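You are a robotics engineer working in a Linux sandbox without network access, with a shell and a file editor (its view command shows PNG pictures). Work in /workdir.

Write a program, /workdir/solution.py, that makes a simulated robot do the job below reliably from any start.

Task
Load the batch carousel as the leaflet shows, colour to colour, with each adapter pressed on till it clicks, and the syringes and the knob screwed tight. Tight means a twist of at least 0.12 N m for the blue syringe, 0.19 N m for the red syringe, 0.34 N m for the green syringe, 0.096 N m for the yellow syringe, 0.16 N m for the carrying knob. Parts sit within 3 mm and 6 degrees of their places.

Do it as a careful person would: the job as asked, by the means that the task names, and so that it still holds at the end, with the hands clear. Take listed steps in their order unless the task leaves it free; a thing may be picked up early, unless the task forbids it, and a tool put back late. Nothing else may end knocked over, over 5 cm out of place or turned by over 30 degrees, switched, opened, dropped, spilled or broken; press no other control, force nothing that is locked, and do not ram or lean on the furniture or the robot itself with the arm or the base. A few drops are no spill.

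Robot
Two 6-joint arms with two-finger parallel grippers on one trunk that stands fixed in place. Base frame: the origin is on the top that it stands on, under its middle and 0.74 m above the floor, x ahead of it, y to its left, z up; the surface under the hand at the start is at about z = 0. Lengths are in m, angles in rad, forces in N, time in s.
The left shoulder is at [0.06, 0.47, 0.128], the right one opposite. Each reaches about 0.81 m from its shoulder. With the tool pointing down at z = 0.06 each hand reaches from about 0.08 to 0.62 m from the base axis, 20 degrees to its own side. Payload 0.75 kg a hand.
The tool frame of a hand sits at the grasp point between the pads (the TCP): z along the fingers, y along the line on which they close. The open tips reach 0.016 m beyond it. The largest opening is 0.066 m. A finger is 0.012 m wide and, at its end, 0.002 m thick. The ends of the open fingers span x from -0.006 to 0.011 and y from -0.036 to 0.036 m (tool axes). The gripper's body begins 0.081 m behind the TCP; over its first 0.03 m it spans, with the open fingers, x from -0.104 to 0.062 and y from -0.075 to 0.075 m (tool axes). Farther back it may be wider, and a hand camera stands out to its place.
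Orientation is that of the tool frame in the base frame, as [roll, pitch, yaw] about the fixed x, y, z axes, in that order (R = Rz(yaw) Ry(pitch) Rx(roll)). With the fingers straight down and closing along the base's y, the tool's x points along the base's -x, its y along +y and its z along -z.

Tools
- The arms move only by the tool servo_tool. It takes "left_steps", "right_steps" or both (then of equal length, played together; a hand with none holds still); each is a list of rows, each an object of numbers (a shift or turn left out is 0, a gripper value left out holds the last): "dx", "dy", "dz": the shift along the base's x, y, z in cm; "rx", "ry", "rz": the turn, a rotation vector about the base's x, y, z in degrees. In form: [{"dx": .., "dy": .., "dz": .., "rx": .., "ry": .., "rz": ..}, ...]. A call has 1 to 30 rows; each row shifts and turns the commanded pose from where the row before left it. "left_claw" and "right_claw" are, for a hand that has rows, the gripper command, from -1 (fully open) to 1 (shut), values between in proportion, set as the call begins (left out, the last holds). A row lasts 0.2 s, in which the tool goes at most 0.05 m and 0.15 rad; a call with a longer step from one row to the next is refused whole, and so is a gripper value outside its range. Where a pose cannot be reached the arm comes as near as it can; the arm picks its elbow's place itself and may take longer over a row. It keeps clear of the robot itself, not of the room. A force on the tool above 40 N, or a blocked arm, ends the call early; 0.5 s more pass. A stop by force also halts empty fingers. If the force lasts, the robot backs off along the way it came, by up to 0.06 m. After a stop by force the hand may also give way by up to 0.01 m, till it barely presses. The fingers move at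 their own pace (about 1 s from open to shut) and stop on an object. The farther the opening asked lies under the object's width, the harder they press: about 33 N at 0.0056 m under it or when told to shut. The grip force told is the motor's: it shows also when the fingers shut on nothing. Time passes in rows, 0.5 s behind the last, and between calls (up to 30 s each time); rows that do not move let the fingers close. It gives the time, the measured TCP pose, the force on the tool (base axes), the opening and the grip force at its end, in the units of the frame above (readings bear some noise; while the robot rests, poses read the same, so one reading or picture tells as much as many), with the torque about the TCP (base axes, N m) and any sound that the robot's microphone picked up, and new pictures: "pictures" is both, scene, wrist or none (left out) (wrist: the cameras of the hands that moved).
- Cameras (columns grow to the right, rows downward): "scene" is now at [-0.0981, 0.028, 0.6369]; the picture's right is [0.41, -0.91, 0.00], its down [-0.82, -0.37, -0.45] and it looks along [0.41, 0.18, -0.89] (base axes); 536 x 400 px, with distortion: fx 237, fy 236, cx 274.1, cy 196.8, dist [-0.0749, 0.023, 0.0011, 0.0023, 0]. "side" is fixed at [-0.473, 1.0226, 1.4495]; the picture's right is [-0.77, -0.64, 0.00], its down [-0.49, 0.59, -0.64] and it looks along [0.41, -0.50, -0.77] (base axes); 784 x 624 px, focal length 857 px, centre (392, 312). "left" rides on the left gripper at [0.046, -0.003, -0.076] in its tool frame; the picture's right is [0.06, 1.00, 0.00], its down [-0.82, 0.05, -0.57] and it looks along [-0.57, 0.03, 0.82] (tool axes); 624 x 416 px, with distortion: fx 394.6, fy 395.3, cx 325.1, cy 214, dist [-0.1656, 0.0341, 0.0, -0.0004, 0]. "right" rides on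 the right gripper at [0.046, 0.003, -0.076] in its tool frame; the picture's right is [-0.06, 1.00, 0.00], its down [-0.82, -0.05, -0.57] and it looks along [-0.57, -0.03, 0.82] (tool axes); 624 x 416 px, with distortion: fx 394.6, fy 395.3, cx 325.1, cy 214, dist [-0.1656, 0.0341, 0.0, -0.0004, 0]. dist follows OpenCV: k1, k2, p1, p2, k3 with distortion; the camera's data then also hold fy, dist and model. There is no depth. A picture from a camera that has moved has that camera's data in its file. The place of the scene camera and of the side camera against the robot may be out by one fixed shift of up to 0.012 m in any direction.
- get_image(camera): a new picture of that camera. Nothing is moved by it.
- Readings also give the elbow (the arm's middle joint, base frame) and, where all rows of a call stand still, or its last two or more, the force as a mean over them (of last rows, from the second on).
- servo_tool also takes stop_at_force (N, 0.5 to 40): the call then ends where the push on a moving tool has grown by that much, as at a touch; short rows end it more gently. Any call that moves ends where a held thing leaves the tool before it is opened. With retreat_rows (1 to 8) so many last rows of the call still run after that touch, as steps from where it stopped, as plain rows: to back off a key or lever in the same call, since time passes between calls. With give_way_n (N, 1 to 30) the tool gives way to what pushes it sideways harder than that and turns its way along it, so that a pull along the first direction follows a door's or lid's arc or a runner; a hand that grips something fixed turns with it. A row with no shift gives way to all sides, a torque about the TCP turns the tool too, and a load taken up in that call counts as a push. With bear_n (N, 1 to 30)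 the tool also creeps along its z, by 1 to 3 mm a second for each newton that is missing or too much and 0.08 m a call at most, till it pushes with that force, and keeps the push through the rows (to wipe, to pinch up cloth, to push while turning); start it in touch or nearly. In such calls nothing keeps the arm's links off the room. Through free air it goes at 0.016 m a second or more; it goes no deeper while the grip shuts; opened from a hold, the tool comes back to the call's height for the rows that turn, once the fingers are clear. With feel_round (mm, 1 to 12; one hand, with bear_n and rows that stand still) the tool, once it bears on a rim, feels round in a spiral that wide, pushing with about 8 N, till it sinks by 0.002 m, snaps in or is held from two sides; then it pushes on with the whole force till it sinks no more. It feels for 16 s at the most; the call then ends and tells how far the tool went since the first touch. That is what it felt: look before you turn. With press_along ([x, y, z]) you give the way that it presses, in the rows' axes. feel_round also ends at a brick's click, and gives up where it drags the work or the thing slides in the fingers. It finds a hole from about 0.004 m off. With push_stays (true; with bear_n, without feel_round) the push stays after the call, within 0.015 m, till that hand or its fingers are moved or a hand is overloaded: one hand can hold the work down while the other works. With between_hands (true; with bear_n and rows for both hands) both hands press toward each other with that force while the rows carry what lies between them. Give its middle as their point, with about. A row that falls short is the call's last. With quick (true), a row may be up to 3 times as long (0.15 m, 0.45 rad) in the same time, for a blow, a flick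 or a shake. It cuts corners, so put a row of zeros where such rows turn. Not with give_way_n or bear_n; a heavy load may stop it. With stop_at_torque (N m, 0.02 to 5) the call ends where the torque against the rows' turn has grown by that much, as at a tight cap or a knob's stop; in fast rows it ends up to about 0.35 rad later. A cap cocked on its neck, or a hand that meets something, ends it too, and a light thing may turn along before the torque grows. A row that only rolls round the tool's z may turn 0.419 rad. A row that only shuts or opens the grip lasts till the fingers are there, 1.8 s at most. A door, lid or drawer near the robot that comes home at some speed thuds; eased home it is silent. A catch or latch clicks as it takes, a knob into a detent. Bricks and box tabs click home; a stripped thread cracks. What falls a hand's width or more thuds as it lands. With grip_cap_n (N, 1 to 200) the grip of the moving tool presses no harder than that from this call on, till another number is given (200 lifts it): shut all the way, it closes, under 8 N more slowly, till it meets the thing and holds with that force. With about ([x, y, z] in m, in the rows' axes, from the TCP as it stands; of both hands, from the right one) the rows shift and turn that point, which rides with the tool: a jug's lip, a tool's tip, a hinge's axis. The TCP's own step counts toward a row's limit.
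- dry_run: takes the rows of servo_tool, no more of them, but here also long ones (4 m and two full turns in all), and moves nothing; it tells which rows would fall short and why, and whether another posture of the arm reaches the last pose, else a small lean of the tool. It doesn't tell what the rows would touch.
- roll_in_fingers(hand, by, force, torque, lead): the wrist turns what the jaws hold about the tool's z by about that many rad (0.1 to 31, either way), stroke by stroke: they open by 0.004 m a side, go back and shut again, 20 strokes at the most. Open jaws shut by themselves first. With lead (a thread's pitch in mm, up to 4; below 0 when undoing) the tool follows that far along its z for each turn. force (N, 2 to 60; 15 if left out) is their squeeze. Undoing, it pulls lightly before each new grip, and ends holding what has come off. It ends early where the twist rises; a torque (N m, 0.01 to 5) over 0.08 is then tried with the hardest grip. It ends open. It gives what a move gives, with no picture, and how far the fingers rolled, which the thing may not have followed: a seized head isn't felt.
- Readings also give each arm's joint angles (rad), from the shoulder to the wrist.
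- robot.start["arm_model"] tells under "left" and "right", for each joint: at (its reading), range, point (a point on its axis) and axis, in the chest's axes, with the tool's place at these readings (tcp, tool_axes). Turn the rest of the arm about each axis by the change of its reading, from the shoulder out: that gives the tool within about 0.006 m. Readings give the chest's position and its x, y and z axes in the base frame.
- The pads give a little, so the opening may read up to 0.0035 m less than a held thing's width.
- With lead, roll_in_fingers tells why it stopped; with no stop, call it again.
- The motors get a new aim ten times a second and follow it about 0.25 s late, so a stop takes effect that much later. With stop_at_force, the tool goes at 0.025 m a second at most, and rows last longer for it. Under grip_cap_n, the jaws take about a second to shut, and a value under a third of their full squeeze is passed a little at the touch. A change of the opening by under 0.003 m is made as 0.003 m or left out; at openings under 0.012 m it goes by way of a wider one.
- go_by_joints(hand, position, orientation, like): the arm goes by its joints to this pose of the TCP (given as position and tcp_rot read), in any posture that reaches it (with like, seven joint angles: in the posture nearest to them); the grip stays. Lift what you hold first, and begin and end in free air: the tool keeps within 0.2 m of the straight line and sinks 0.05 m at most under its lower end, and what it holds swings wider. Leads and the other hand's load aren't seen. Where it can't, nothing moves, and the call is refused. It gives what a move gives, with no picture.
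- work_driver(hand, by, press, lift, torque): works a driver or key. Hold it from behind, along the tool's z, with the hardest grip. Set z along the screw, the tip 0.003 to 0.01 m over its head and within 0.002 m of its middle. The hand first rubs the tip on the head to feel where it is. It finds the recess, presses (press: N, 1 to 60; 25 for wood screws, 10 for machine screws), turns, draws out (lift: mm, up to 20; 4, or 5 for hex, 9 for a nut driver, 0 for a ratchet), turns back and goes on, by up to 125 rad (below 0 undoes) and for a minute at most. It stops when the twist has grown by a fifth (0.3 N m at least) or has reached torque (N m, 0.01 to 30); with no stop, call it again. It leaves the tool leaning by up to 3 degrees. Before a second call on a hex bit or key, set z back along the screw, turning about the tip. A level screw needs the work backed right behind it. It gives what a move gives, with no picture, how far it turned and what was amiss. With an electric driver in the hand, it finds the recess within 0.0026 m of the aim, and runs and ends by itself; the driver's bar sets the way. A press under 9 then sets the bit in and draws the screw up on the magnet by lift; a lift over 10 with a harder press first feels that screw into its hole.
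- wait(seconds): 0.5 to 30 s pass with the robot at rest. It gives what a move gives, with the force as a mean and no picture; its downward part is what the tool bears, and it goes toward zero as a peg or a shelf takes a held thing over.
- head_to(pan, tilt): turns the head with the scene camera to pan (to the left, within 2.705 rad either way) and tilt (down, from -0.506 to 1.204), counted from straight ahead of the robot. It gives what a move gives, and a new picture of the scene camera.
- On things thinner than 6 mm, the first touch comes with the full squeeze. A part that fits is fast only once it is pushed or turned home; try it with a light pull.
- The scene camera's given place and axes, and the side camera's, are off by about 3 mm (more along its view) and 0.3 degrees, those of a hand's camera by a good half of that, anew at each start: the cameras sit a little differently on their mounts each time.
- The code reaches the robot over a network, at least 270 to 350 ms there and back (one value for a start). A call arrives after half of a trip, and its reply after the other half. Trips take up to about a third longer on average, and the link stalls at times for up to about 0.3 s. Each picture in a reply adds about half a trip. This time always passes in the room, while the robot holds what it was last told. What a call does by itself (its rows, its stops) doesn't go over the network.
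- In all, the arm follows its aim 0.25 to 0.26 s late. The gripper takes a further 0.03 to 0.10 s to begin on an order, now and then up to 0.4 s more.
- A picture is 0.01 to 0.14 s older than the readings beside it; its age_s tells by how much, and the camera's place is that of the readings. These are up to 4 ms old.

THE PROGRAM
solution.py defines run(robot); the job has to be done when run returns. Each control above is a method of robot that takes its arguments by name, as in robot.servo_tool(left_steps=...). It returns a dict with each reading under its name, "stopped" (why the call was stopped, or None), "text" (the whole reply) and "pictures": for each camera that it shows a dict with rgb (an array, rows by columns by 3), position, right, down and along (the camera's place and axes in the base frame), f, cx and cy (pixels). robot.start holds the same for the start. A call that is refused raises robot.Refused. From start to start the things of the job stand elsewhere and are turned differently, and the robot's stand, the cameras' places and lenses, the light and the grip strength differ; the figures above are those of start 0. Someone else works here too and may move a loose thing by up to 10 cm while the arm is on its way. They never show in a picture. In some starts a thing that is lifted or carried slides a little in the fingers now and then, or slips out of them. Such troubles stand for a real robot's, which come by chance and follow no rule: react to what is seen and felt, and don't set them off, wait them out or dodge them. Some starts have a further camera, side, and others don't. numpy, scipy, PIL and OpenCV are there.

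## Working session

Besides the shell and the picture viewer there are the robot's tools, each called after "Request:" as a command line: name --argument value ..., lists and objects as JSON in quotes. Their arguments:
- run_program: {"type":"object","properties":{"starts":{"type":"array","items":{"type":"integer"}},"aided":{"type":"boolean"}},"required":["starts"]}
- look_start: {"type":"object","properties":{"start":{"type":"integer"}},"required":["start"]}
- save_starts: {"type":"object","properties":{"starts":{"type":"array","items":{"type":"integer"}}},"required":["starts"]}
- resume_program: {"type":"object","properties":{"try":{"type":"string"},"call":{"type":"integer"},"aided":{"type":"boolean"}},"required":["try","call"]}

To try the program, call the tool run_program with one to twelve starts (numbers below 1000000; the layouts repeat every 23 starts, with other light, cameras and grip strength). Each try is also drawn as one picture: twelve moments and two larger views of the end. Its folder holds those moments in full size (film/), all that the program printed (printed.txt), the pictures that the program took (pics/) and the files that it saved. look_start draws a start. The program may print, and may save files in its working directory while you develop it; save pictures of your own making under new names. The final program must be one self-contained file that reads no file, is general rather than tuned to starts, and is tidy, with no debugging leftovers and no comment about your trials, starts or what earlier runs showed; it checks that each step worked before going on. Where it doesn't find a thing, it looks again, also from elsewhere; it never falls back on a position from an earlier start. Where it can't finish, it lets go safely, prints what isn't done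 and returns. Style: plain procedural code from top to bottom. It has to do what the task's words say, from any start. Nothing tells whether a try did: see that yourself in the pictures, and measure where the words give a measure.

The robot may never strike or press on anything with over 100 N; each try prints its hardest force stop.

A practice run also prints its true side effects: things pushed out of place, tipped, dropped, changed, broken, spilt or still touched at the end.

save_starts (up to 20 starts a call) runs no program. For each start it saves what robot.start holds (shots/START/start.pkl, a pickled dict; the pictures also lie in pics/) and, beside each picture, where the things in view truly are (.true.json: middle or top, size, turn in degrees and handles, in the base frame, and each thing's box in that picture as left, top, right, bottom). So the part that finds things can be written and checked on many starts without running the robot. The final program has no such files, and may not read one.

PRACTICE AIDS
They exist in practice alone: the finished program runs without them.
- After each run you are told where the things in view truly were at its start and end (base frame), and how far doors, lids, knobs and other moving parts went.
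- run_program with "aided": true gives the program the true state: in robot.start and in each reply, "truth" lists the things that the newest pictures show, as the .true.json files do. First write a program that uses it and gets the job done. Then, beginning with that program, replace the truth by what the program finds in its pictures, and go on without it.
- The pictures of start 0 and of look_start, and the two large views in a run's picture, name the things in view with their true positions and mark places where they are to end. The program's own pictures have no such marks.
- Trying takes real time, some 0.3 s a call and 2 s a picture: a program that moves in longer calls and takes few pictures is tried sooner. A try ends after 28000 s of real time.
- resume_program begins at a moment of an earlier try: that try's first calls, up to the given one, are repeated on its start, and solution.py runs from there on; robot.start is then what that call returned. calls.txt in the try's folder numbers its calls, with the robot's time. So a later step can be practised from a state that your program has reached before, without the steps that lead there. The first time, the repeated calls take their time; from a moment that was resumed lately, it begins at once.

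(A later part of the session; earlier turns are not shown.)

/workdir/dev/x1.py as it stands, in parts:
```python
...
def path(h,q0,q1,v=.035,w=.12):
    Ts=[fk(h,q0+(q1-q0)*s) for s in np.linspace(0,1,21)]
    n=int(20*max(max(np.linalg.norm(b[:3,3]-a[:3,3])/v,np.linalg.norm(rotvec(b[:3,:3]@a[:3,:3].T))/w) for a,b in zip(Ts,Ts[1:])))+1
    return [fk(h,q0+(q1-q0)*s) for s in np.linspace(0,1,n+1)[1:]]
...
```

```bash
cd /workdir; cat dev/kin1.py dev/x1.py dev/a2.py dev/bundle.py dev/a7.py; cat solution.py
```

```text
from bundle import *
SIGN={'left':np.array([-1,1,1,-1,1,-1]),'right':np.ones(6)}
SH={'left':np.array([.06,.47,.128]),'right':np.array([.06,-.47,.128])}
UP,FORE,HAND,CRANK=np.hypot(.3,.06),.3,.1997,np.arctan2(.06,.3)
def rz(a): c,s=np.cos(a),np.sin(a); return np.array([[c,-s,0],[s,c,0],[0,0,1]])
def ry(a): c,s=np.cos(a),np.sin(a); return np.array([[c,0,s],[0,1,0],[-s,0,c]])
def chain(h,q):
    R1=rz(q[0]); e=SH[h]+UP*(R1@ry(q[1]+CRANK))[:,2]; R3=R1@ry(q[1]+q[2]); w=e+FORE*R3[:,2]
    R4=R3@rz(q[3]); R=R4@ry(q[4])@rz(q[5])
    return frame(R,w+HAND*R[:,2]),np.array([SH[h],SH[h],e,w,w,w]),np.array([[0,0,1],R1[:,1],R1[:,1],R3[:,2],R4[:,1],R[:,2]])
def fk(h,q): return chain(h,q)[0]
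def jac(h,q):
    T,P,W=chain(h,q); return np.vstack([np.cross(W,T[:3,3]-P).T,W.T])
def ik(h,T,near=None):
    w=T[:3,3]-HAND*T[:3,2]-SH[h]; d=np.linalg.norm(w)
    if d>UP+FORE-1e-4: return None
    q1=np.arctan2(w[1],w[0]); lean=np.arccos(w[2]/d)
    a=np.arccos((UP**2+d*d-FORE**2)/(2*UP*d)); b=np.arccos((FORE**2+d*d-UP**2)/(2*FORE*d))
    q2=lean-a-CRANK; M=(rz(q1)@ry(lean+b)).T@T[:3,:3]
    q=np.array([q1,q2,lean+b-q2,np.arctan2(M[1,2],M[0,2]),np.arccos(np.clip(M[2,2],-1,1)),np.arctan2(M[2,1],-M[2,0])])
    return q
def tcp(r,h): return frame(Ro.from_euler('xyz',r[h+'_tcp_rot']).as_matrix(),r[h+'_position'])
def qs(r,h): return np.array(r[h+'_joint angles'])[[0,1,3,4,5,6]]*SIGN[h]
def log6(T): return np.r_[T[:3,3],rotvec(T[:3,:3])]
def show(x): return np.r_[x[:3]*1000,np.degrees(x[3:])]
import sys,pickle,time; sys.path.insert(0,'/workdir/dev')
from kin1 import *
LOG=[]; now={}; cmd={}; G={}
PLAY=np.array([5,9,9,4,5,5])/1000
OFF={'left':np.zeros(6),'right':np.zeros(6)}
def call(name,tag='',**k):
    r=getattr(G['robot'],name)(**k); LOG.append((name,tag,k,r)); now.update(r); return r
def begin(robot):
    G['robot']=robot; now.update(robot.start); LOG.append(('start','',{},robot.start))
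    for h in SH: cmd[h]=tcp(now,h)
def save(): pickle.dump(LOG,open('log.pkl','wb'))
def joints(h): return ik(h,tcp(now,h))
def ori(yaw,pitch=0,roll=0):
    return (Ro.from_euler('z',yaw,degrees=True)*Ro.from_euler('y',-pitch,degrees=True)*Ro.from_euler('x',roll,degrees=True)).as_matrix()@np.diag([-1.,1,-1])
def play(h,poses,tag='',pictures='none',claw=None,**k):
    rows=[]
    for T in poses:
        d=np.r_[(T[:3,3]-cmd[h][:3,3])*100,np.degrees(rotvec(T[:3,:3]@cmd[h][:3,:3].T))]
        rows.append({a:round(float(x),4) for a,x in zip(('dx','dy','dz','rx','ry','rz'),d)}); cmd[h]=T
    if claw is not None: k[h+'_claw']=claw
    while rows:
        r=call('servo_tool',tag,**{h+'_steps':rows[:30]},pictures=pictures if len(rows)<=30 else 'none',**k); rows=rows[30:]
        if r['stopped']: print('stopped',tag,r['stopped']); cmd[h]=tcp(r,h); break
    return r
def path(h,q0,q1,v=.035,w=.12):
    Ts=[fk(h,q0+(q1-q0)*s) for s in np.linspace(0,1,21)]
    n=int(20*max(max(np.linalg.norm(b[:3,3]-a[:3,3])/v,np.linalg.norm(rotvec(b[:3,:3]@a[:3,:3].T))/w) for a,b in zip(Ts,Ts[1:])))+1
    return [fk(h,q0+(q1-q0)*s) for s in np.linspace(0,1,n+1)[1:]]
def goq(h,q,**k):
    q0=ik(h,cmd[h]); s=np.sign(q-q0)*PLAY
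    return play(h,path(h,q0,q+s)+[fk(h,q+s)]+[fk(h,q)]*2,**k)
def go(h,T,**k):
    q=ik(h,T)
    if q is None: print('no ik',k); return
    return goq(h,q-OFF[h],**k)
def err(h,q): return show(np.r_[fk(h,q)[:3,3]-tcp(now,h)[:3,3],rotvec(fk(h,q)[:3,:3]@tcp(now,h)[:3,:3].T)])
def look_pose(p,R,dist): 
    return frame(R,np.array(p)-R@(np.array([.046,0,-.076])+dist*unit([-.33,0,.94])))
import sys,pickle; sys.path.insert(0,'dev')
from vis0 import *
np.set_printoptions(precision=2,suppress=True,linewidth=200)
def carousel(g):
    h,R,ri,ro,hr,pr,ph,sr,sh=g
    plate=solid((0,0,PLATE),(100,0,METAL),(100,h-.6,PLATE),(99.4,h,PLATE),(0,h,PLATE))
    post=solid((pr,h,METAL),(pr,ph,METAL),(sr,ph,METAL),(sr,sh,METAL),(0,sh,METAL))
    B=[(plate,frame()),(post,frame())]
    for c,a in ((BLUE,225),(RED,135),(GREEN,45),(YELLOW,315)):
        a=np.radians(a)
        B.append((solid((ro,h,c),(ro,h+hr,c),(ri+1,h+hr,c),(ri,h+hr-1,c),(ri,h,c)),frame(None,[R/1000*np.cos(a),R/1000*np.sin(a),0])))
    return B
if __name__=='__main__':
  L=pickle.load(open('runs/005_start2/log.pkl','rb'))
  g=[12,60,21.5,27.5,7,12,34,4,48]
  B=carousel(g); ims=[]
  for i in (79,82,85,91):
    v=make_view(L[i][3]['pictures']['left'])
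    T=inv(v['read'])@frame(None,[0.291,0.214,0])
    e=edges(v,[(s,T@t) for s,t in B]); ims.append(draw(v,e,1.3))
  cv2.imwrite('v/a.png',np.vstack([np.hstack(ims[:2]),np.hstack(ims[2:])]))
import sys,pickle; sys.path.insert(0,'dev')
from vis0 import *
np.set_printoptions(precision=2,suppress=True,linewidth=200)
def delta(x): return frame(rot(x[3:6]),x[:3])
def bundle(views,Ts,model,g,gs,its=(4,3,2,2,2),crease=False,use=None,psig=None):
    """Ts: model->cam poses; model(g)-> bodies"""
    g=np.array(g,float); g0=g.copy(); gs=np.array(gs,float); ps=np.array([.02]*3+[.1]*3) if psig is None else psig
    for reach in its:
        Hg=np.eye(len(g)); bg=(g-g0)/gs; keep=[]; tot=[]
        MB=model(g); MD=[model(g+d) for d in np.diag(gs*1e-3)]
        for v,T in zip(views,Ts):
            e=edges(v,[(s,T@t) for s,t in MB],use,crease=crease); q,w=measure(v,e,reach)
            def res(B,T):
                P=np.zeros((len(q),3))
                for k in np.unique(e['k']):
                    m=e['k']==k; P[m]=app(T@B[k][1],points(B[k][0],e['ua'][m]))
                return ((project(v,P)-q)*e['n']).sum(1)
            r=res(MB,T); Jg=np.column_stack([res(B,T)-r for B in MD])*1e3
            Jp=np.column_stack([res(MB,T@delta(d))-r for d in np.diag(ps*1e-3)])*1e3
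            ww=w/(1+(r/(reach/2.5))**2)**2
            Hp=Jp.T@(Jp*ww[:,None])+np.eye(6); C=Jg.T@(Jp*ww[:,None]); bp=Jp.T@(ww*r)
            Hg+=Jg.T@(Jg*ww[:,None])-C@np.linalg.solve(Hp,C.T); bg+=Jg.T@(ww*r)-C@np.linalg.solve(Hp,bp)
            keep.append((Hp,C,bp)); tot.append(np.median(np.abs(r[w>0])))
        dg=-np.linalg.solve(Hg,bg); g=g+dg*gs
        Ts=[T@delta(-np.linalg.solve(Hp,bp+C.T@dg)*ps) for T,(Hp,C,bp) in zip(Ts,keep)]
        print(g,'res',np.mean(tot))
    print('sd',np.sqrt(np.diag(np.linalg.inv(Hg)))*gs*.3)
    return g,Ts
def first(v,B,T,reach=60,use=None):
    for it in range(2):
        e=edges(v,[(s,T@t) for s,t in B],use,gap=8); d,sc=shift(v,e,reach if it==0 else 15)
        c=e['px'].mean(0); a=unit(rays(v,c)); b=unit(rays(v,c+d)); T=frame(rot(np.cross(a,b)))@T
    x,qual,C,e=fit(v,lambda x:[(s,T@delta(x)@t) for s,t in B],np.zeros(6),np.array([.01]*3+[.06]*3),use,(16,12,8,5,3,2))
    return T@delta(x),qual
import sys; sys.path.insert(0,'dev')
from kin1 import *
from a2 import carousel
from scipy.optimize import least_squares
B=carousel([16,66.3,21.93,27.81,7.47,12,32,4,48])
def campose(h,x,Tt,M):
    q=ik(h,Tt); return fk(h,q+x[:6])@delta(x[6:12])@M
out={}
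for run in ('006_start10','006_start17'):
  L=pickle.load(open(f'runs/{run}/log.pkl','rb'))
  tr={t['name']:t for t in L[0][3]['truth']}; c=tr['batch carousel']
  C=frame(rz(np.radians(c['yaw'])),c['centre'][:2]+[0]); X={}
  for h in ('left','right'):
    D=[]
    for i,(n,tag,k,r) in enumerate(L):
        if tag=='cal' and h in r['pictures']:
            v=make_view(r['pictures'][h]); T,q=first(v,B,inv(v['read'])@C)
            if q>.8: D.append((tcp(r,h),inv(tcp(r,h))@v['read'],T))
            else: print('bad',i,q)
    sig=np.r_[[.05]*6,[.002]*3,[.003]*3,.02,.02,.0001,1e-6,1e-6,.02]; sig[0]=.001 
    if h=='right': sig[0]=.05; sig[12:]=1e-6
    def res(x,pr=True):
        x=x*sig; R=np.array([log6(M@inv(campose(h,x,Tt,M))@C@delta(x[12:])@inv(T)@inv(M)) for Tt,M,T in D])
        return np.r_[(R/([.0003]*3+[.0015]*3)).ravel(),x/sig] if pr else R
    s=least_squares(res,np.zeros(18)); x=s.x*sig; R=res(s.x,False); X[h]=x
    C1=C@delta(x[12:])
    print(run,h,len(D),'rms',show(np.sqrt((R**2).mean(0))),'off',np.degrees(x[:6]),'mount',show(x[6:12]),'car',(C1-C)[:3,3]*1000,np.degrees(x[17]).round(1),'M',D[0][1][:3,3]*1000)
    C=C1
  out[run]=X
pickle.dump(out,open('dev/a7.pkl','wb'))
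import sys; sys.path.insert(0,'/workdir/dev')
from x1 import *
def run(robot):
    begin(robot); h='left'
    tr={t['name']:t for t in robot.start['truth']}
    c=np.array(tr['batch carousel']['centre'])
    base=np.degrees(np.arctan2(c[1]-.47,c[0]-.06))
    go(h,frame(ori(base),[c[0],c[1],.25]))
    for yaw,pitch,d in ((0,0,.28),(0,-25,.22),(90,-25,.25),(90,20,.25),(-90,20,.25),(-90,-25,.25),(0,20,.25)):
        go(h,look_pose(c,ori(base+yaw,pitch),d),tag='cal',pictures='wrist')
    for n,t in tr.items():
        p=np.array(t['centre']); a=np.degrees(np.arctan2(p[1]-.47,p[0]-.06))
        if 'carousel' in n or 'syringe' in n or np.hypot(p[1]-.47,p[0]-.06)>.56 or p[0]>.42 or np.hypot(p[1]-.47,p[0]-.06)<.2 or np.hypot(p[0],p[1])<.18: continue
        go(h,look_pose(p,ori(a),.22),tag='wide '+n,pictures='wrist')
    rng=np.random.default_rng(0); bias=np.zeros(6)
    for k in range(9):
        T=frame(ori(base+rng.uniform(-60,60)),c+[0,0,.15]+rng.uniform(-.04,.04,3)); q=ik(h,T)
        goq(h,q+bias,tag='m'); out=[err(h,q)]; es=[q-joints(h)]
        for it in range(3):
            e=q-joints(h)
            if k%3==0:
                s=np.sign(e)*(np.abs(e)>.001)
                play(h,[fk(h,q+bias+s*PLAY)]*3+[fk(h,q+bias)],tag='pulse')
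                bias+=(q-joints(h))*np.abs(s)*.7
            else:
                if it: bias+=e
                play(h,[fk(h,q+bias+(-1)**i*A*PLAY) for i,A in enumerate(np.linspace(2,.6,8*(3-k%3))) for _ in range(k%3)]+[fk(h,q+bias)],tag='dither')
            out.append(err(h,q)); es.append(q-joints(h))
        print(k,['pulse','dither1','dither2'][k%3],' '.join(f'{np.linalg.norm(o[:3]):.1f}/{np.linalg.norm(o[3:]):.2f}' for o in out),' '.join(str((e*1000).round().astype(int)) for e in es),'bias',(bias*1000).round().astype(int))
    go(h,frame(ori(0),[.3,.45,.25]))
    h='right'
    base=np.degrees(np.arctan2(c[1]+.47,c[0]-.06))
    go(h,frame(ori(base),[.3,-.05,.25]))
    for yaw,pitch,roll,d in ((0,10,0,.35),(0,30,0,.28),(40,20,0,.33),(-40,20,0,.33),(90,-10,-30,.33),(-90,-10,30,.33)):
        go(h,look_pose(c,ori(base+yaw,pitch,roll),d),tag='cal',pictures='wrist')
    go(h,frame(ori(base),[.3,-.05,.25]))
    for n,t in tr.items():
        p=np.array(t['centre']); a=np.degrees(np.arctan2(p[1]+.47,p[0]-.06))
        if 'carousel' in n or np.hypot(p[1]+.47,p[0]-.06)>.58 or p[0]>.5 or np.hypot(p[0],p[1])<.18: continue
        go(h,look_pose(p,ori(a),.22),tag='wide '+n,pictures='wrist')
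    save()
```

View /workdir/start0/pics/000_side.png

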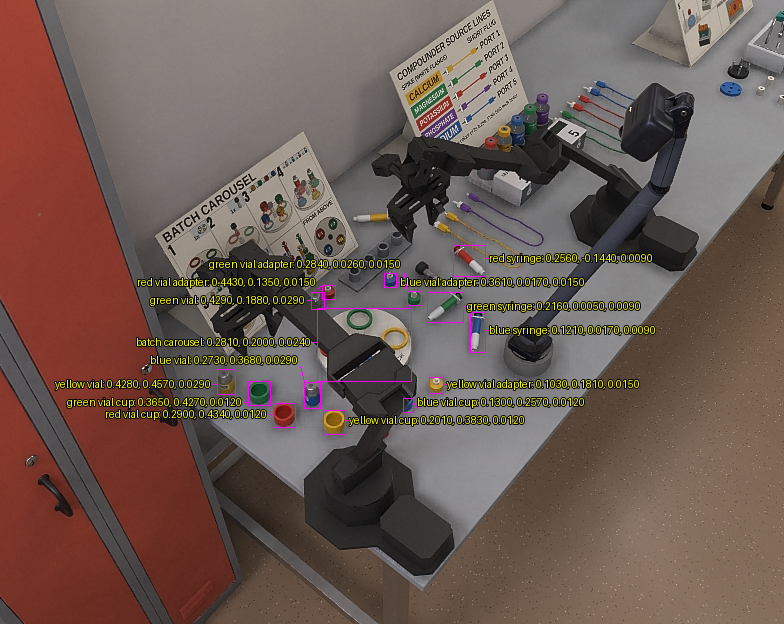

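```bash
cd /workdir; cat dev/lg.py dev/grid.py; python3 - <<'E'
import pickle
for run in ('006_start10','006_start17'):
    L=pickle.load(open(f'runs/{run}/log.pkl','rb'))
    print(run,[(i,t,list(r['pictures'])) for i,(n,t,k,r) in enumerate(L) if r.get('pictures')])
    for t in L[0][3]['truth']: print({k:v for k,v in t.items() if k not in('box',)})
E
```

```text
import pickle,sys,cv2,numpy as np
# usage: lg.py log out cols scale cam idx...
L=pickle.load(open(sys.argv[1],'rb'));out=sys.argv[2];cols=int(sys.argv[3]);sc=float(sys.argv[4]);cams=sys.argv[5].split(',')
idx=[]
for a in sys.argv[6:]:
    if '-' in a: x,y=a.split('-'); idx+=range(int(x),min(int(y)+1,len(L)))
    else: idx.append(int(a))
ims=[]
for i in idx:
    for cam in cams:
        p=L[i][3].get('pictures',{}).get(cam)
        if p is None: continue
        im=cv2.resize(p['rgb'][:,:,::-1],None,fx=sc,fy=sc,interpolation=cv2.INTER_CUBIC if sc>1 else cv2.INTER_AREA).copy()
        cv2.putText(im,f'{i} {L[i][1]}',(3,14),0,0.5,(0,255,255),1); ims.append(im)
H=max(i.shape[0] for i in ims);W=max(i.shape[1] for i in ims)
ims=[np.pad(i,((0,H-i.shape[0]),(0,W-i.shape[1]),(0,0))) for i in ims]
while len(ims)%cols: ims.append(ims[0]*0)
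cv2.imwrite(out,np.vstack([np.hstack(ims[r:r+cols]) for r in range(0,len(ims),cols)]))
import sys,cv2,numpy as np
out=sys.argv[1]; cols=int(sys.argv[2]); sc=float(sys.argv[3]); fs=sys.argv[4:]
ims=[]
for f in fs:
    i=cv2.imread(f); i=cv2.resize(i,None,fx=sc,fy=sc,interpolation=cv2.INTER_CUBIC if sc>1 else cv2.INTER_AREA)
    cv2.putText(i,f.split('/')[-1][:-4],(3,14),0,0.5,(0,255,255),1); ims.append(i)
H=max(i.shape[0] for i in ims);W=max(i.shape[1] for i in ims)
ims=[np.pad(i,((0,H-i.shape[0]),(0,W-i.shape[1]),(0,0))) for i in ims]
while len(ims)%cols: ims.append(ims[0]*0)
cv2.imwrite(out,np.vstack([np.hstack(ims[r:r+cols]) for r in range(0,len(ims),cols)]))
006_start10 [(0, '', ['scene', 'right', 'left', 'side']), (2, 'cal', ['left']), (3, 'cal', ['left']), (4, 'cal', ['left']), (5, 'cal', ['left']), (7, 'cal', ['left']), (8, 'cal', ['left']), (9, 'cal', ['left']), (10, 'wide blue vial', ['left']), (11, 'wide red vial cup', ['left']), (12, 'wide yellow vial cup', ['left']), (13, 'wide blue vial adapter', ['left']), (14, 'wide red vial adapter', ['left']), (15, 'wide green vial adapter', ['left']), (54, 'cal', ['right']), (55, 'cal', ['right']), (57, 'cal', ['right']), (59, 'wide blue vial adapter', ['right']), (60, 'wide blue syringe', ['right']), (61, 'wide red syringe', ['right']), (62, 'wide green vial adapter', ['right']), (63, 'wide yellow vial adapter', ['right'])]
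{'name': 'batch carousel', 'centre': [0.357, 0.205, 0.024], 'size': [0.2, 0.2, 0.048], 'yaw': -92.0, 'tilt': 0, 'foot_top_z': [0.0, 0.048]}
{'name': 'blue vial cup', 'centre': [0.5, 0.232, 0.012], 'size': [0.042, 0.042, 0.024], 'yaw': -177.0, 'tilt': 0, 'foot_top_z': [0.0, 0.024]}
{'name': 'blue vial', 'centre': [0.243, 0.389, 0.029], 'size': [0.03, 0.03, 0.057], 'yaw': 107.0, 'tilt': 0, 'foot_top_z': [0.0, 0.057]}
{'name': 'red vial cup', 'centre': [0.362, 0.383, 0.012], 'size': [0.042, 0.042, 0.024], 'yaw': 17.0, 'tilt': 0, 'foot_top_z': [0.0, 0.024]}
{'name': 'red vial', 'centre': [0.493, 0.482, 0.029], 'size': [0.03, 0.03, 0.057], 'yaw': 173.0, 'tilt': 0, 'foot_top_z': [0.0, 0.057]}
{'name': 'green vial cup', 'centre': [0.188, 0.453, 0.012], 'size': [0.042, 0.042, 0.024], 'yaw': -110.0, 'tilt': 0, 'foot_top_z': [0.0, 0.024]}
{'name': 'green vial', 'centre': [0.156, 0.309, 0.029], 'size': [0.03, 0.03, 0.057], 'yaw': 38.0, 'tilt': 0, 'foot_top_z': [0.0, 0.057]}
{'name': 'yellow vial cup', 'centre': [0.18, 0.19, 0.012], 'size': [0.042, 0.042, 0.024], 'yaw': -16.0, 'tilt': 0, 'foot_top_z': [0.0, 0.024]}
{'name': 'yellow vial', 'centre': [0.481, 0.396, 0.029], 'size': [0.03, 0.03, 0.057], 'yaw': 2.0, 'tilt': 0, 'foot_top_z': [0.0, 0.057]}
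{'name': 'blue vial adapter', 'centre': [0.199, 0.061, 0.015], 'size': [0.029, 0.029, 0.029], 'yaw': -36.0, 'tilt': 0, 'foot_top_z': [0.0, 0.029]}
{'name': 'blue syringe', 'centre': [0.338, -0.115, 0.009], 'size': [0.03, 0.019, 0.098], 'yaw': 40.0, 'tilt': 89, 'foot_top_z': [-0.001, 0.019]}
{'name': 'red vial adapter', 'centre': [0.146, 0.126, 0.015], 'size': [0.029, 0.029, 0.029], 'yaw': 68.0, 'tilt': 0, 'foot_top_z': [0.0, 0.029]}
{'name': 'red syringe', 'centre': [0.457, -0.1, 0.016], 'size': [0.03, 0.019, 0.098], 'yaw': -134.0, 'tilt': 90, 'foot_top_z': [0.003, 0.029]}
{'name': 'green vial adapter', 'centre': [0.259, -0.017, 0.015], 'size': [0.029, 0.029, 0.029], 'yaw': 131.0, 'tilt': 0, 'foot_top_z': [0.0, 0.029]}
{'name': 'green syringe', 'centre': [0.59, -0.099, 0.009], 'size': [0.03, 0.019, 0.098], 'yaw': 43.0, 'tilt': 89, 'foot_top_z': [-0.001, 0.019]}
{'name': 'yellow vial adapter', 'centre': [0.256, -0.111, 0.015], 'size': [0.029, 0.029, 0.029], 'yaw': -74.0, 'tilt': 0, 'foot_top_z': [0.0, 0.029]}
006_start17 [(0, '', ['scene', 'right', 'left', 'side']), (2, 'cal', ['left']), (3, 'cal', ['left']), (4, 'cal', ['left']), (5, 'cal', ['left']), (7, 'cal', ['left']), (8, 'cal', ['left']), (9, 'cal', ['left']), (10, 'wide blue vial cup', ['left']), (11, 'wide blue vial', ['left']), (12, 'wide red vial cup', ['left']), (13, 'wide red vial', ['left']), (14, 'wide green vial', ['left']), (15, 'wide yellow vial cup', ['left']), (16, 'wide yellow vial', ['left']), (17, 'wide green vial adapter', ['left']), (18, 'wide yellow vial adapter', ['left']), (57, 'cal', ['right']), (59, 'wide red vial adapter', ['right']), (60, 'wide green vial adapter', ['right']), (61, 'wide green syringe', ['right']), (62, 'wide yellow vial adapter', ['right'])]
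{'name': 'batch carousel', 'centre': [0.362, 0.224, 0.024], 'size': [0.2, 0.2, 0.048], 'yaw': -1.0, 'tilt': 0, 'foot_top_z': [0.0, 0.048]}
{'name': 'blue vial cup', 'centre': [0.302, 0.377, 0.012], 'size': [0.042, 0.042, 0.024], 'yaw': 177.0, 'tilt': 0, 'foot_top_z': [0.0, 0.024]}
{'name': 'blue vial', 'centre': [0.208, 0.292, 0.029], 'size': [0.03, 0.03, 0.057], 'yaw': -136.0, 'tilt': 0, 'foot_top_z': [0.0, 0.057]}
{'name': 'red vial cup', 'centre': [0.311, 0.444, 0.012], 'size': [0.042, 0.042, 0.024], 'yaw': -176.0, 'tilt': 0, 'foot_top_z': [0.0, 0.024]}
{'name': 'red vial', 'centre': [0.399, 0.378, 0.029], 'size': [0.03, 0.03, 0.057], 'yaw': -111.0, 'tilt': 0, 'foot_top_z': [0.0, 0.057]}
{'name': 'green vial cup', 'centre': [0.107, 0.296, 0.012], 'size': [0.042, 0.042, 0.024], 'yaw': 111.0, 'tilt': 0, 'foot_top_z': [0.0, 0.024]}
{'name': 'green vial', 'centre': [0.367, 0.479, 0.029], 'size': [0.03, 0.03, 0.057], 'yaw': 105.0, 'tilt': 0, 'foot_top_z': [0.0, 0.057]}
{'name': 'yellow vial cup', 'centre': [0.193, 0.216, 0.012], 'size': [0.042, 0.042, 0.024], 'yaw': -76.0, 'tilt': 0, 'foot_top_z': [0.0, 0.024]}
{'name': 'yellow vial', 'centre': [0.237, 0.366, 0.029], 'size': [0.03, 0.03, 0.057], 'yaw': -150.0, 'tilt': 0, 'foot_top_z': [0.0, 0.057]}
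{'name': 'blue vial adapter', 'centre': [0.579, -0.101, 0.015], 'size': [0.029, 0.029, 0.029], 'yaw': 72.0, 'tilt': 0, 'foot_top_z': [0.0, 0.029]}
{'name': 'blue syringe', 'centre': [0.358, 0.036, 0.012], 'size': [0.03, 0.019, 0.098], 'yaw': 123.0, 'tilt': 85, 'foot_top_z': [-0.007, 0.031]}
{'name': 'red vial adapter', 'centre': [0.327, -0.076, 0.015], 'size': [0.029, 0.029, 0.029], 'yaw': -158.0, 'tilt': 0, 'foot_top_z': [0.0, 0.029]}
{'name': 'red syringe', 'centre': [0.148, -0.041, 0.009], 'size': [0.03, 0.019, 0.098], 'yaw': -47.0, 'tilt': 89, 'foot_top_z': [-0.001, 0.019]}
{'name': 'green vial adapter', 'centre': [0.302, -0.002, 0.015], 'size': [0.029, 0.029, 0.029], 'yaw': 68.0, 'tilt': 0, 'foot_top_z': [0.0, 0.029]}
{'name': 'green syringe', 'centre': [0.348, -0.033, 0.009], 'size': [0.03, 0.019, 0.098], 'yaw': -81.0, 'tilt': 89, 'foot_top_z': [-0.002, 0.02]}
{'name': 'yellow vial adapter', 'centre': [0.176, 0.098, 0.015], 'size': [0.029, 0.029, 0.029], 'yaw': 169.0, 'tilt': 0, 'foot_top_z': [0.0, 0.029]}
```

```bash
cd /workdir; ls runs/004_start2/pics | head -80; python3 dev/lg.py runs/006_start10/log.pkl v/m.png 3 1 left,right 10-15 59-61
```

```text
000_left.json
000_left.png
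000_right.json
000_right.png
000_scene.json
000_scene.png
000_side.json
000_side.png
001_left.json
001_left.png
002_left.json
002_left.png
003_left.json
003_left.png
005_left.json
005_left.png
006_left.json
006_left.png
007_left.json
007_left.png
009_left.json
009_left.png
010_left.json
010_left.png
011_left.json
011_left.png
013_left.json
013_left.png
014_left.json
014_left.png
016_left.json
016_left.png
017_left.json
017_left.png
019_scene.json
019_scene.png
```

View /workdir/v/m.png

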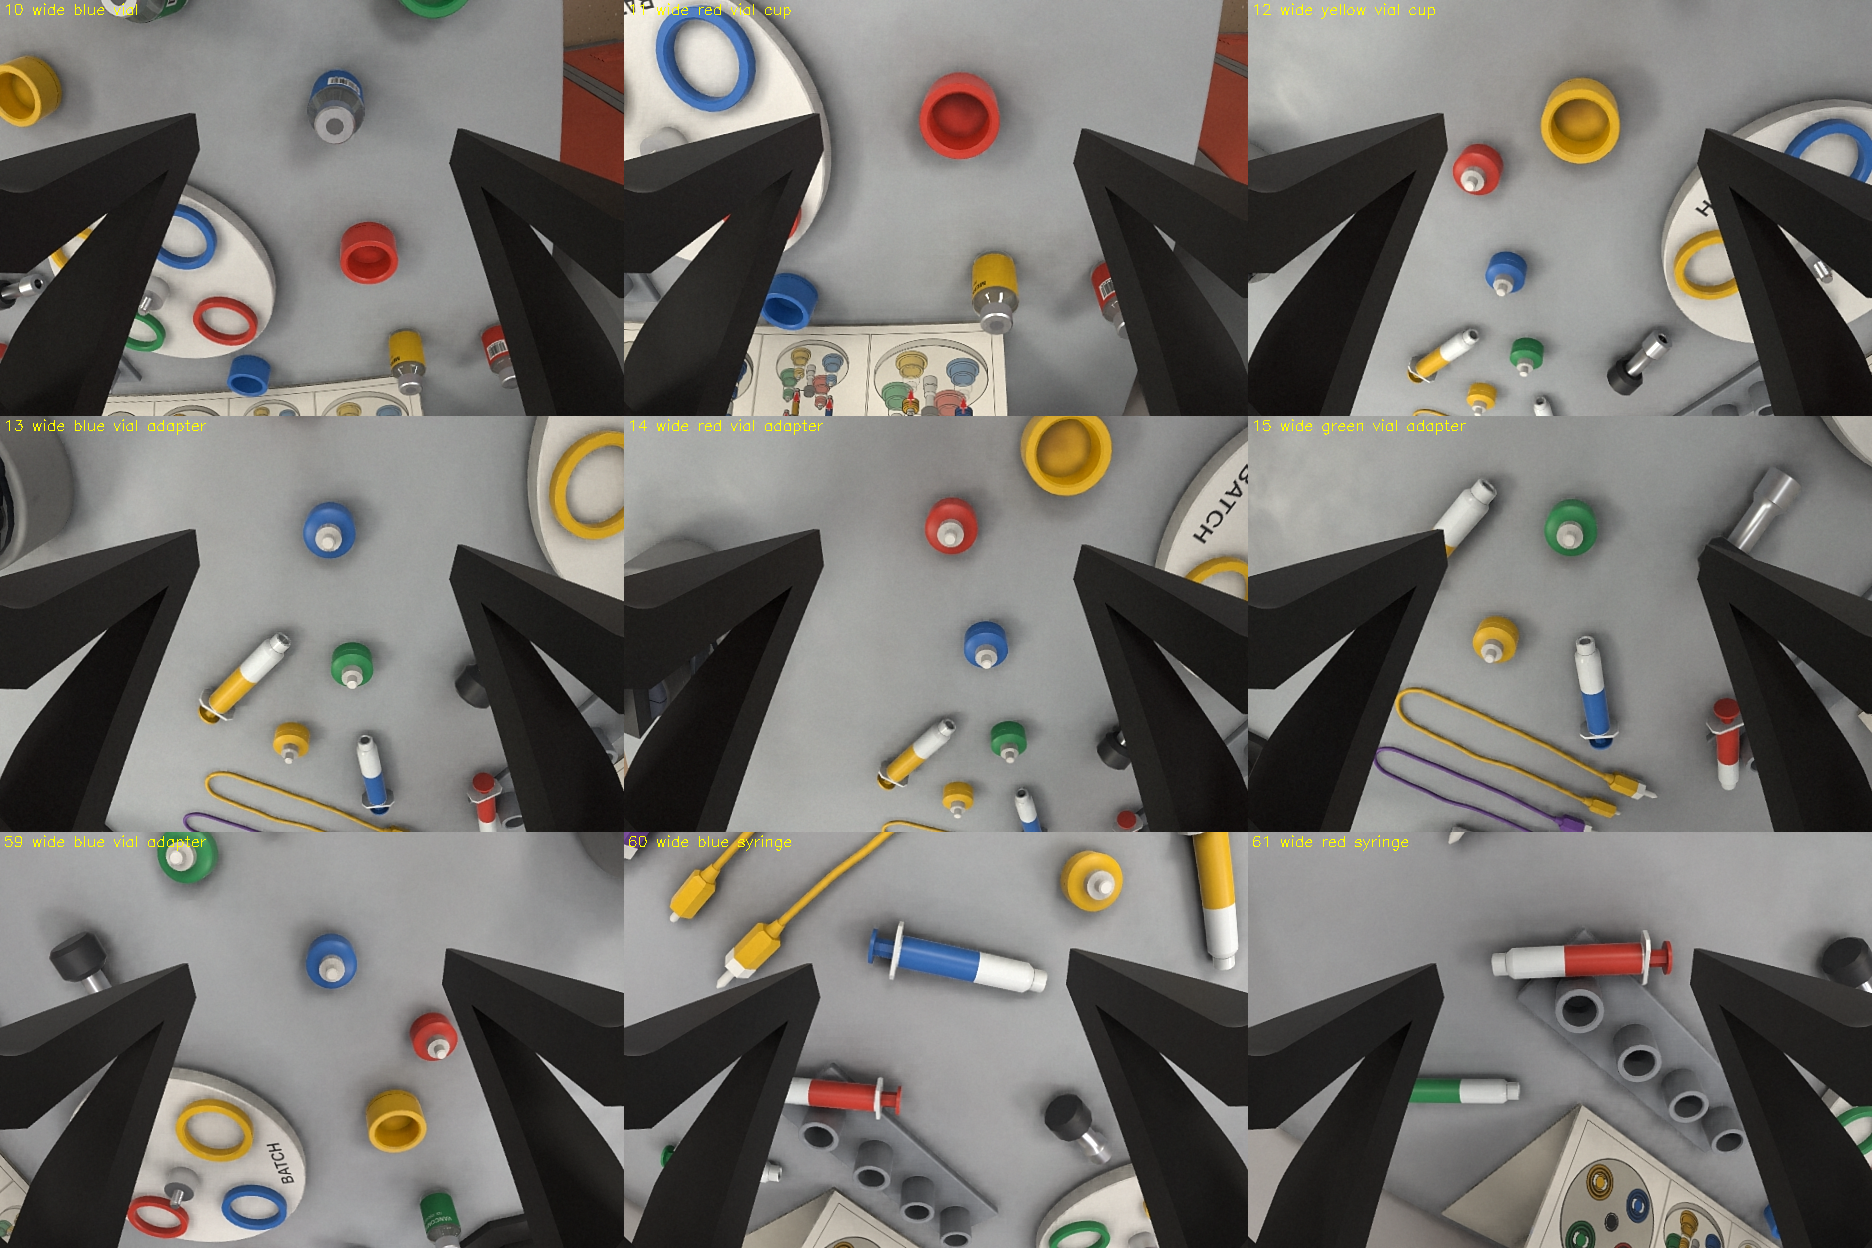

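```bash
cd /workdir; python3 dev/grid.py v/m.png 3 1 runs/004_start2/pics/00[1235679]_left.png runs/004_start2/pics/01[03]_left.png
```

```text
(no output)
```

View /workdir/v/m.png

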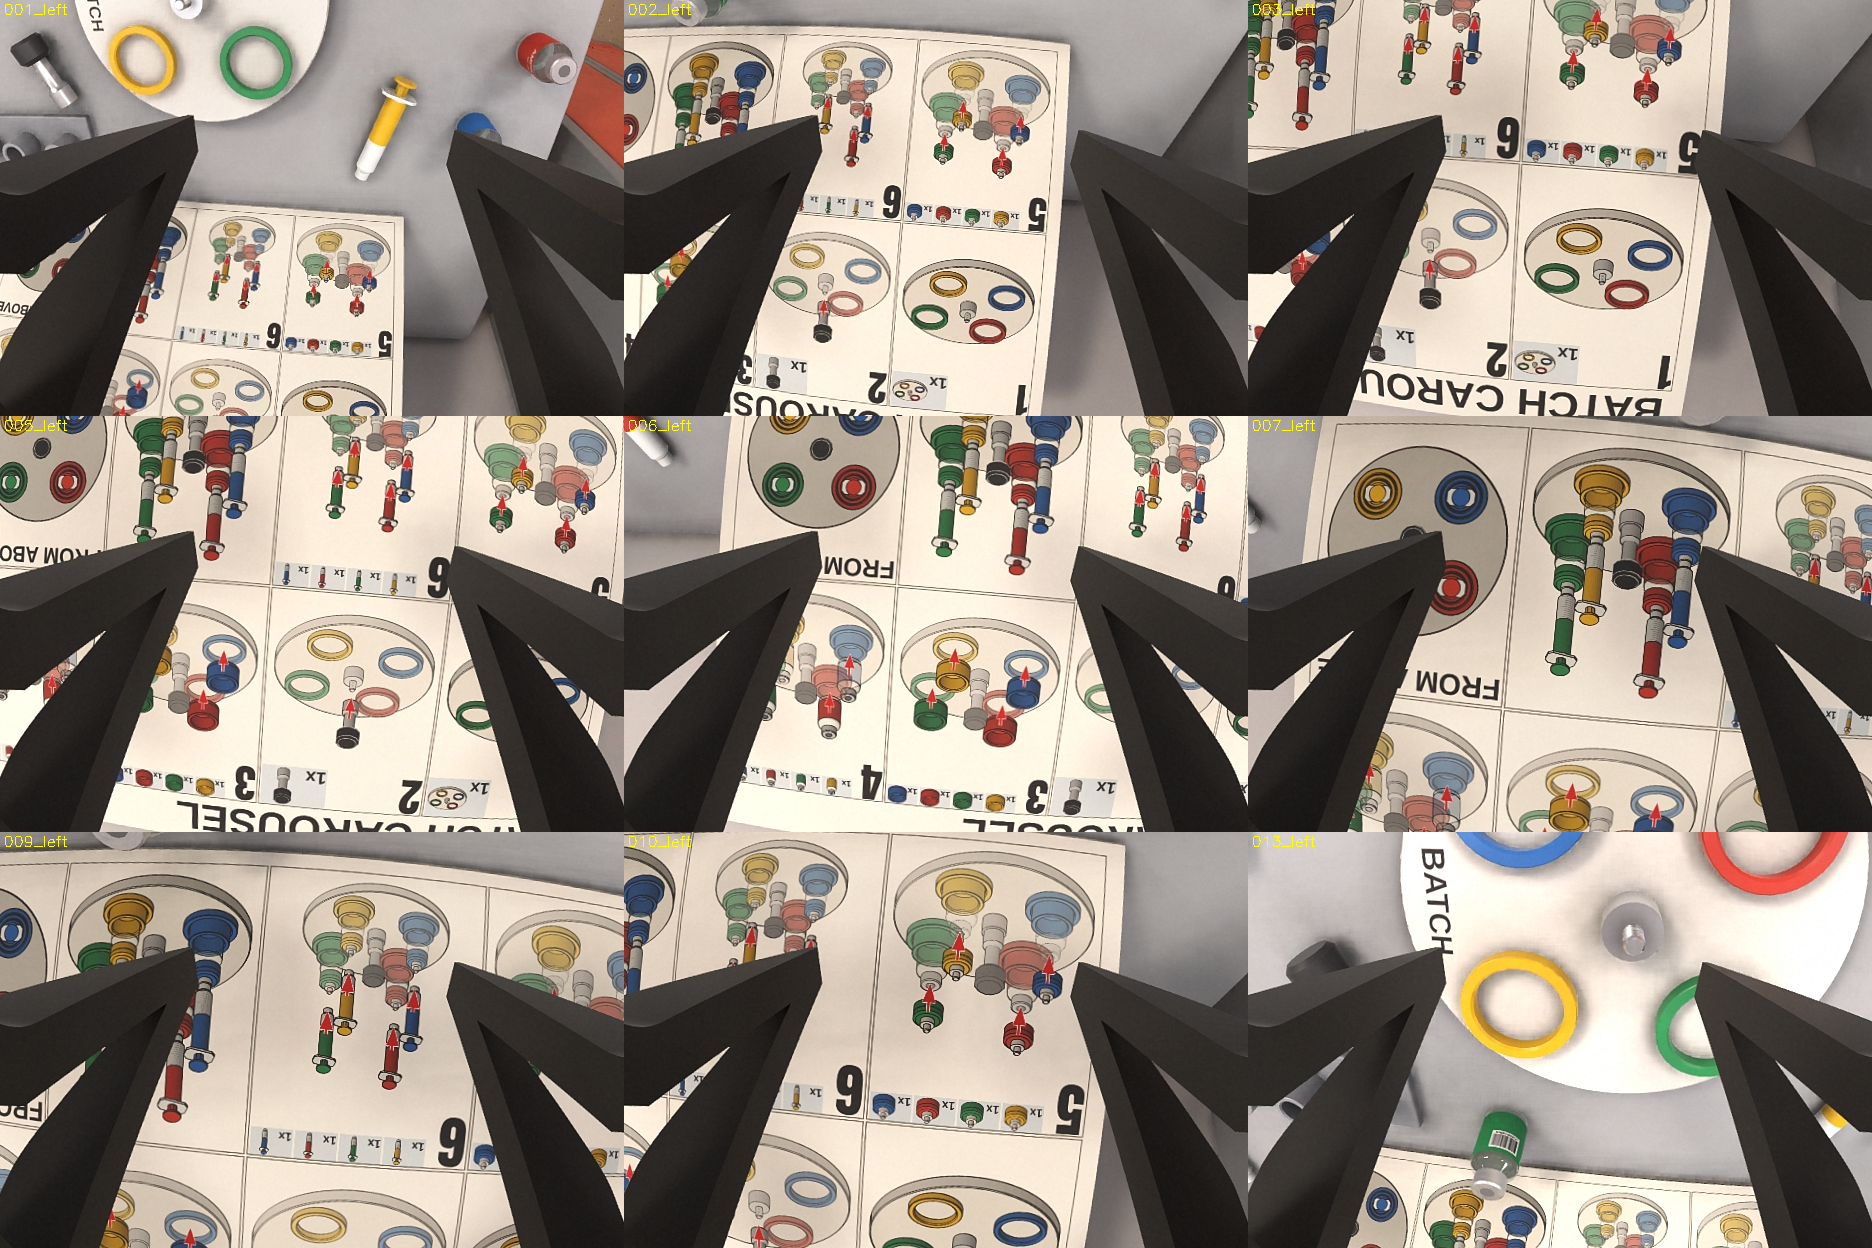

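```bash
cd /workdir; cat > dev/crop.py <<'E'
import pickle,sys,cv2,numpy as np
def crop(p,x,y,r=60,sc=4):
    im=np.pad(p['rgb'][:,:,::-1],((r,r),(r,r),(0,0)))[y:y+2*r,x:x+2*r]
    return cv2.resize(im,None,fx=sc,fy=sc,interpolation=cv2.INTER_CUBIC)
def tile(ims,cols,out):
    H=max(i.shape[0] for i in ims);W=max(i.shape[1] for i in ims)
    ims=[np.pad(i,((0,H-i.shape[0]),(0,W-i.shape[1]),(0,0))) for i in ims]
    while len(ims)%cols: ims.append(ims[0]*0)
    cv2.imwrite(out,np.vstack([np.hstack(ims[r:r+cols]) for r in range(0,len(ims),cols)]))
E
python3 - <<'E'
import sys; sys.path.insert(0,'dev')
from crop import *
L=pickle.load(open('runs/006_start10/log.pkl','rb'))
P=lambda i:list(L[i][3]['pictures'].values())[0]
tile([crop(P(10),336,107),crop(P(11),336,115),crop(P(11),372,293),crop(P(13),330,115),crop(P(15),515,90),crop(P(60),290,122),crop(P(60),385,138),crop(P(12),392,362),crop(P(60),455,295),crop(P(61),385,125),crop(P(15),475,320),crop(P(13),255,250)],4,'v/m.png')
E
```

```text
(no output)
```

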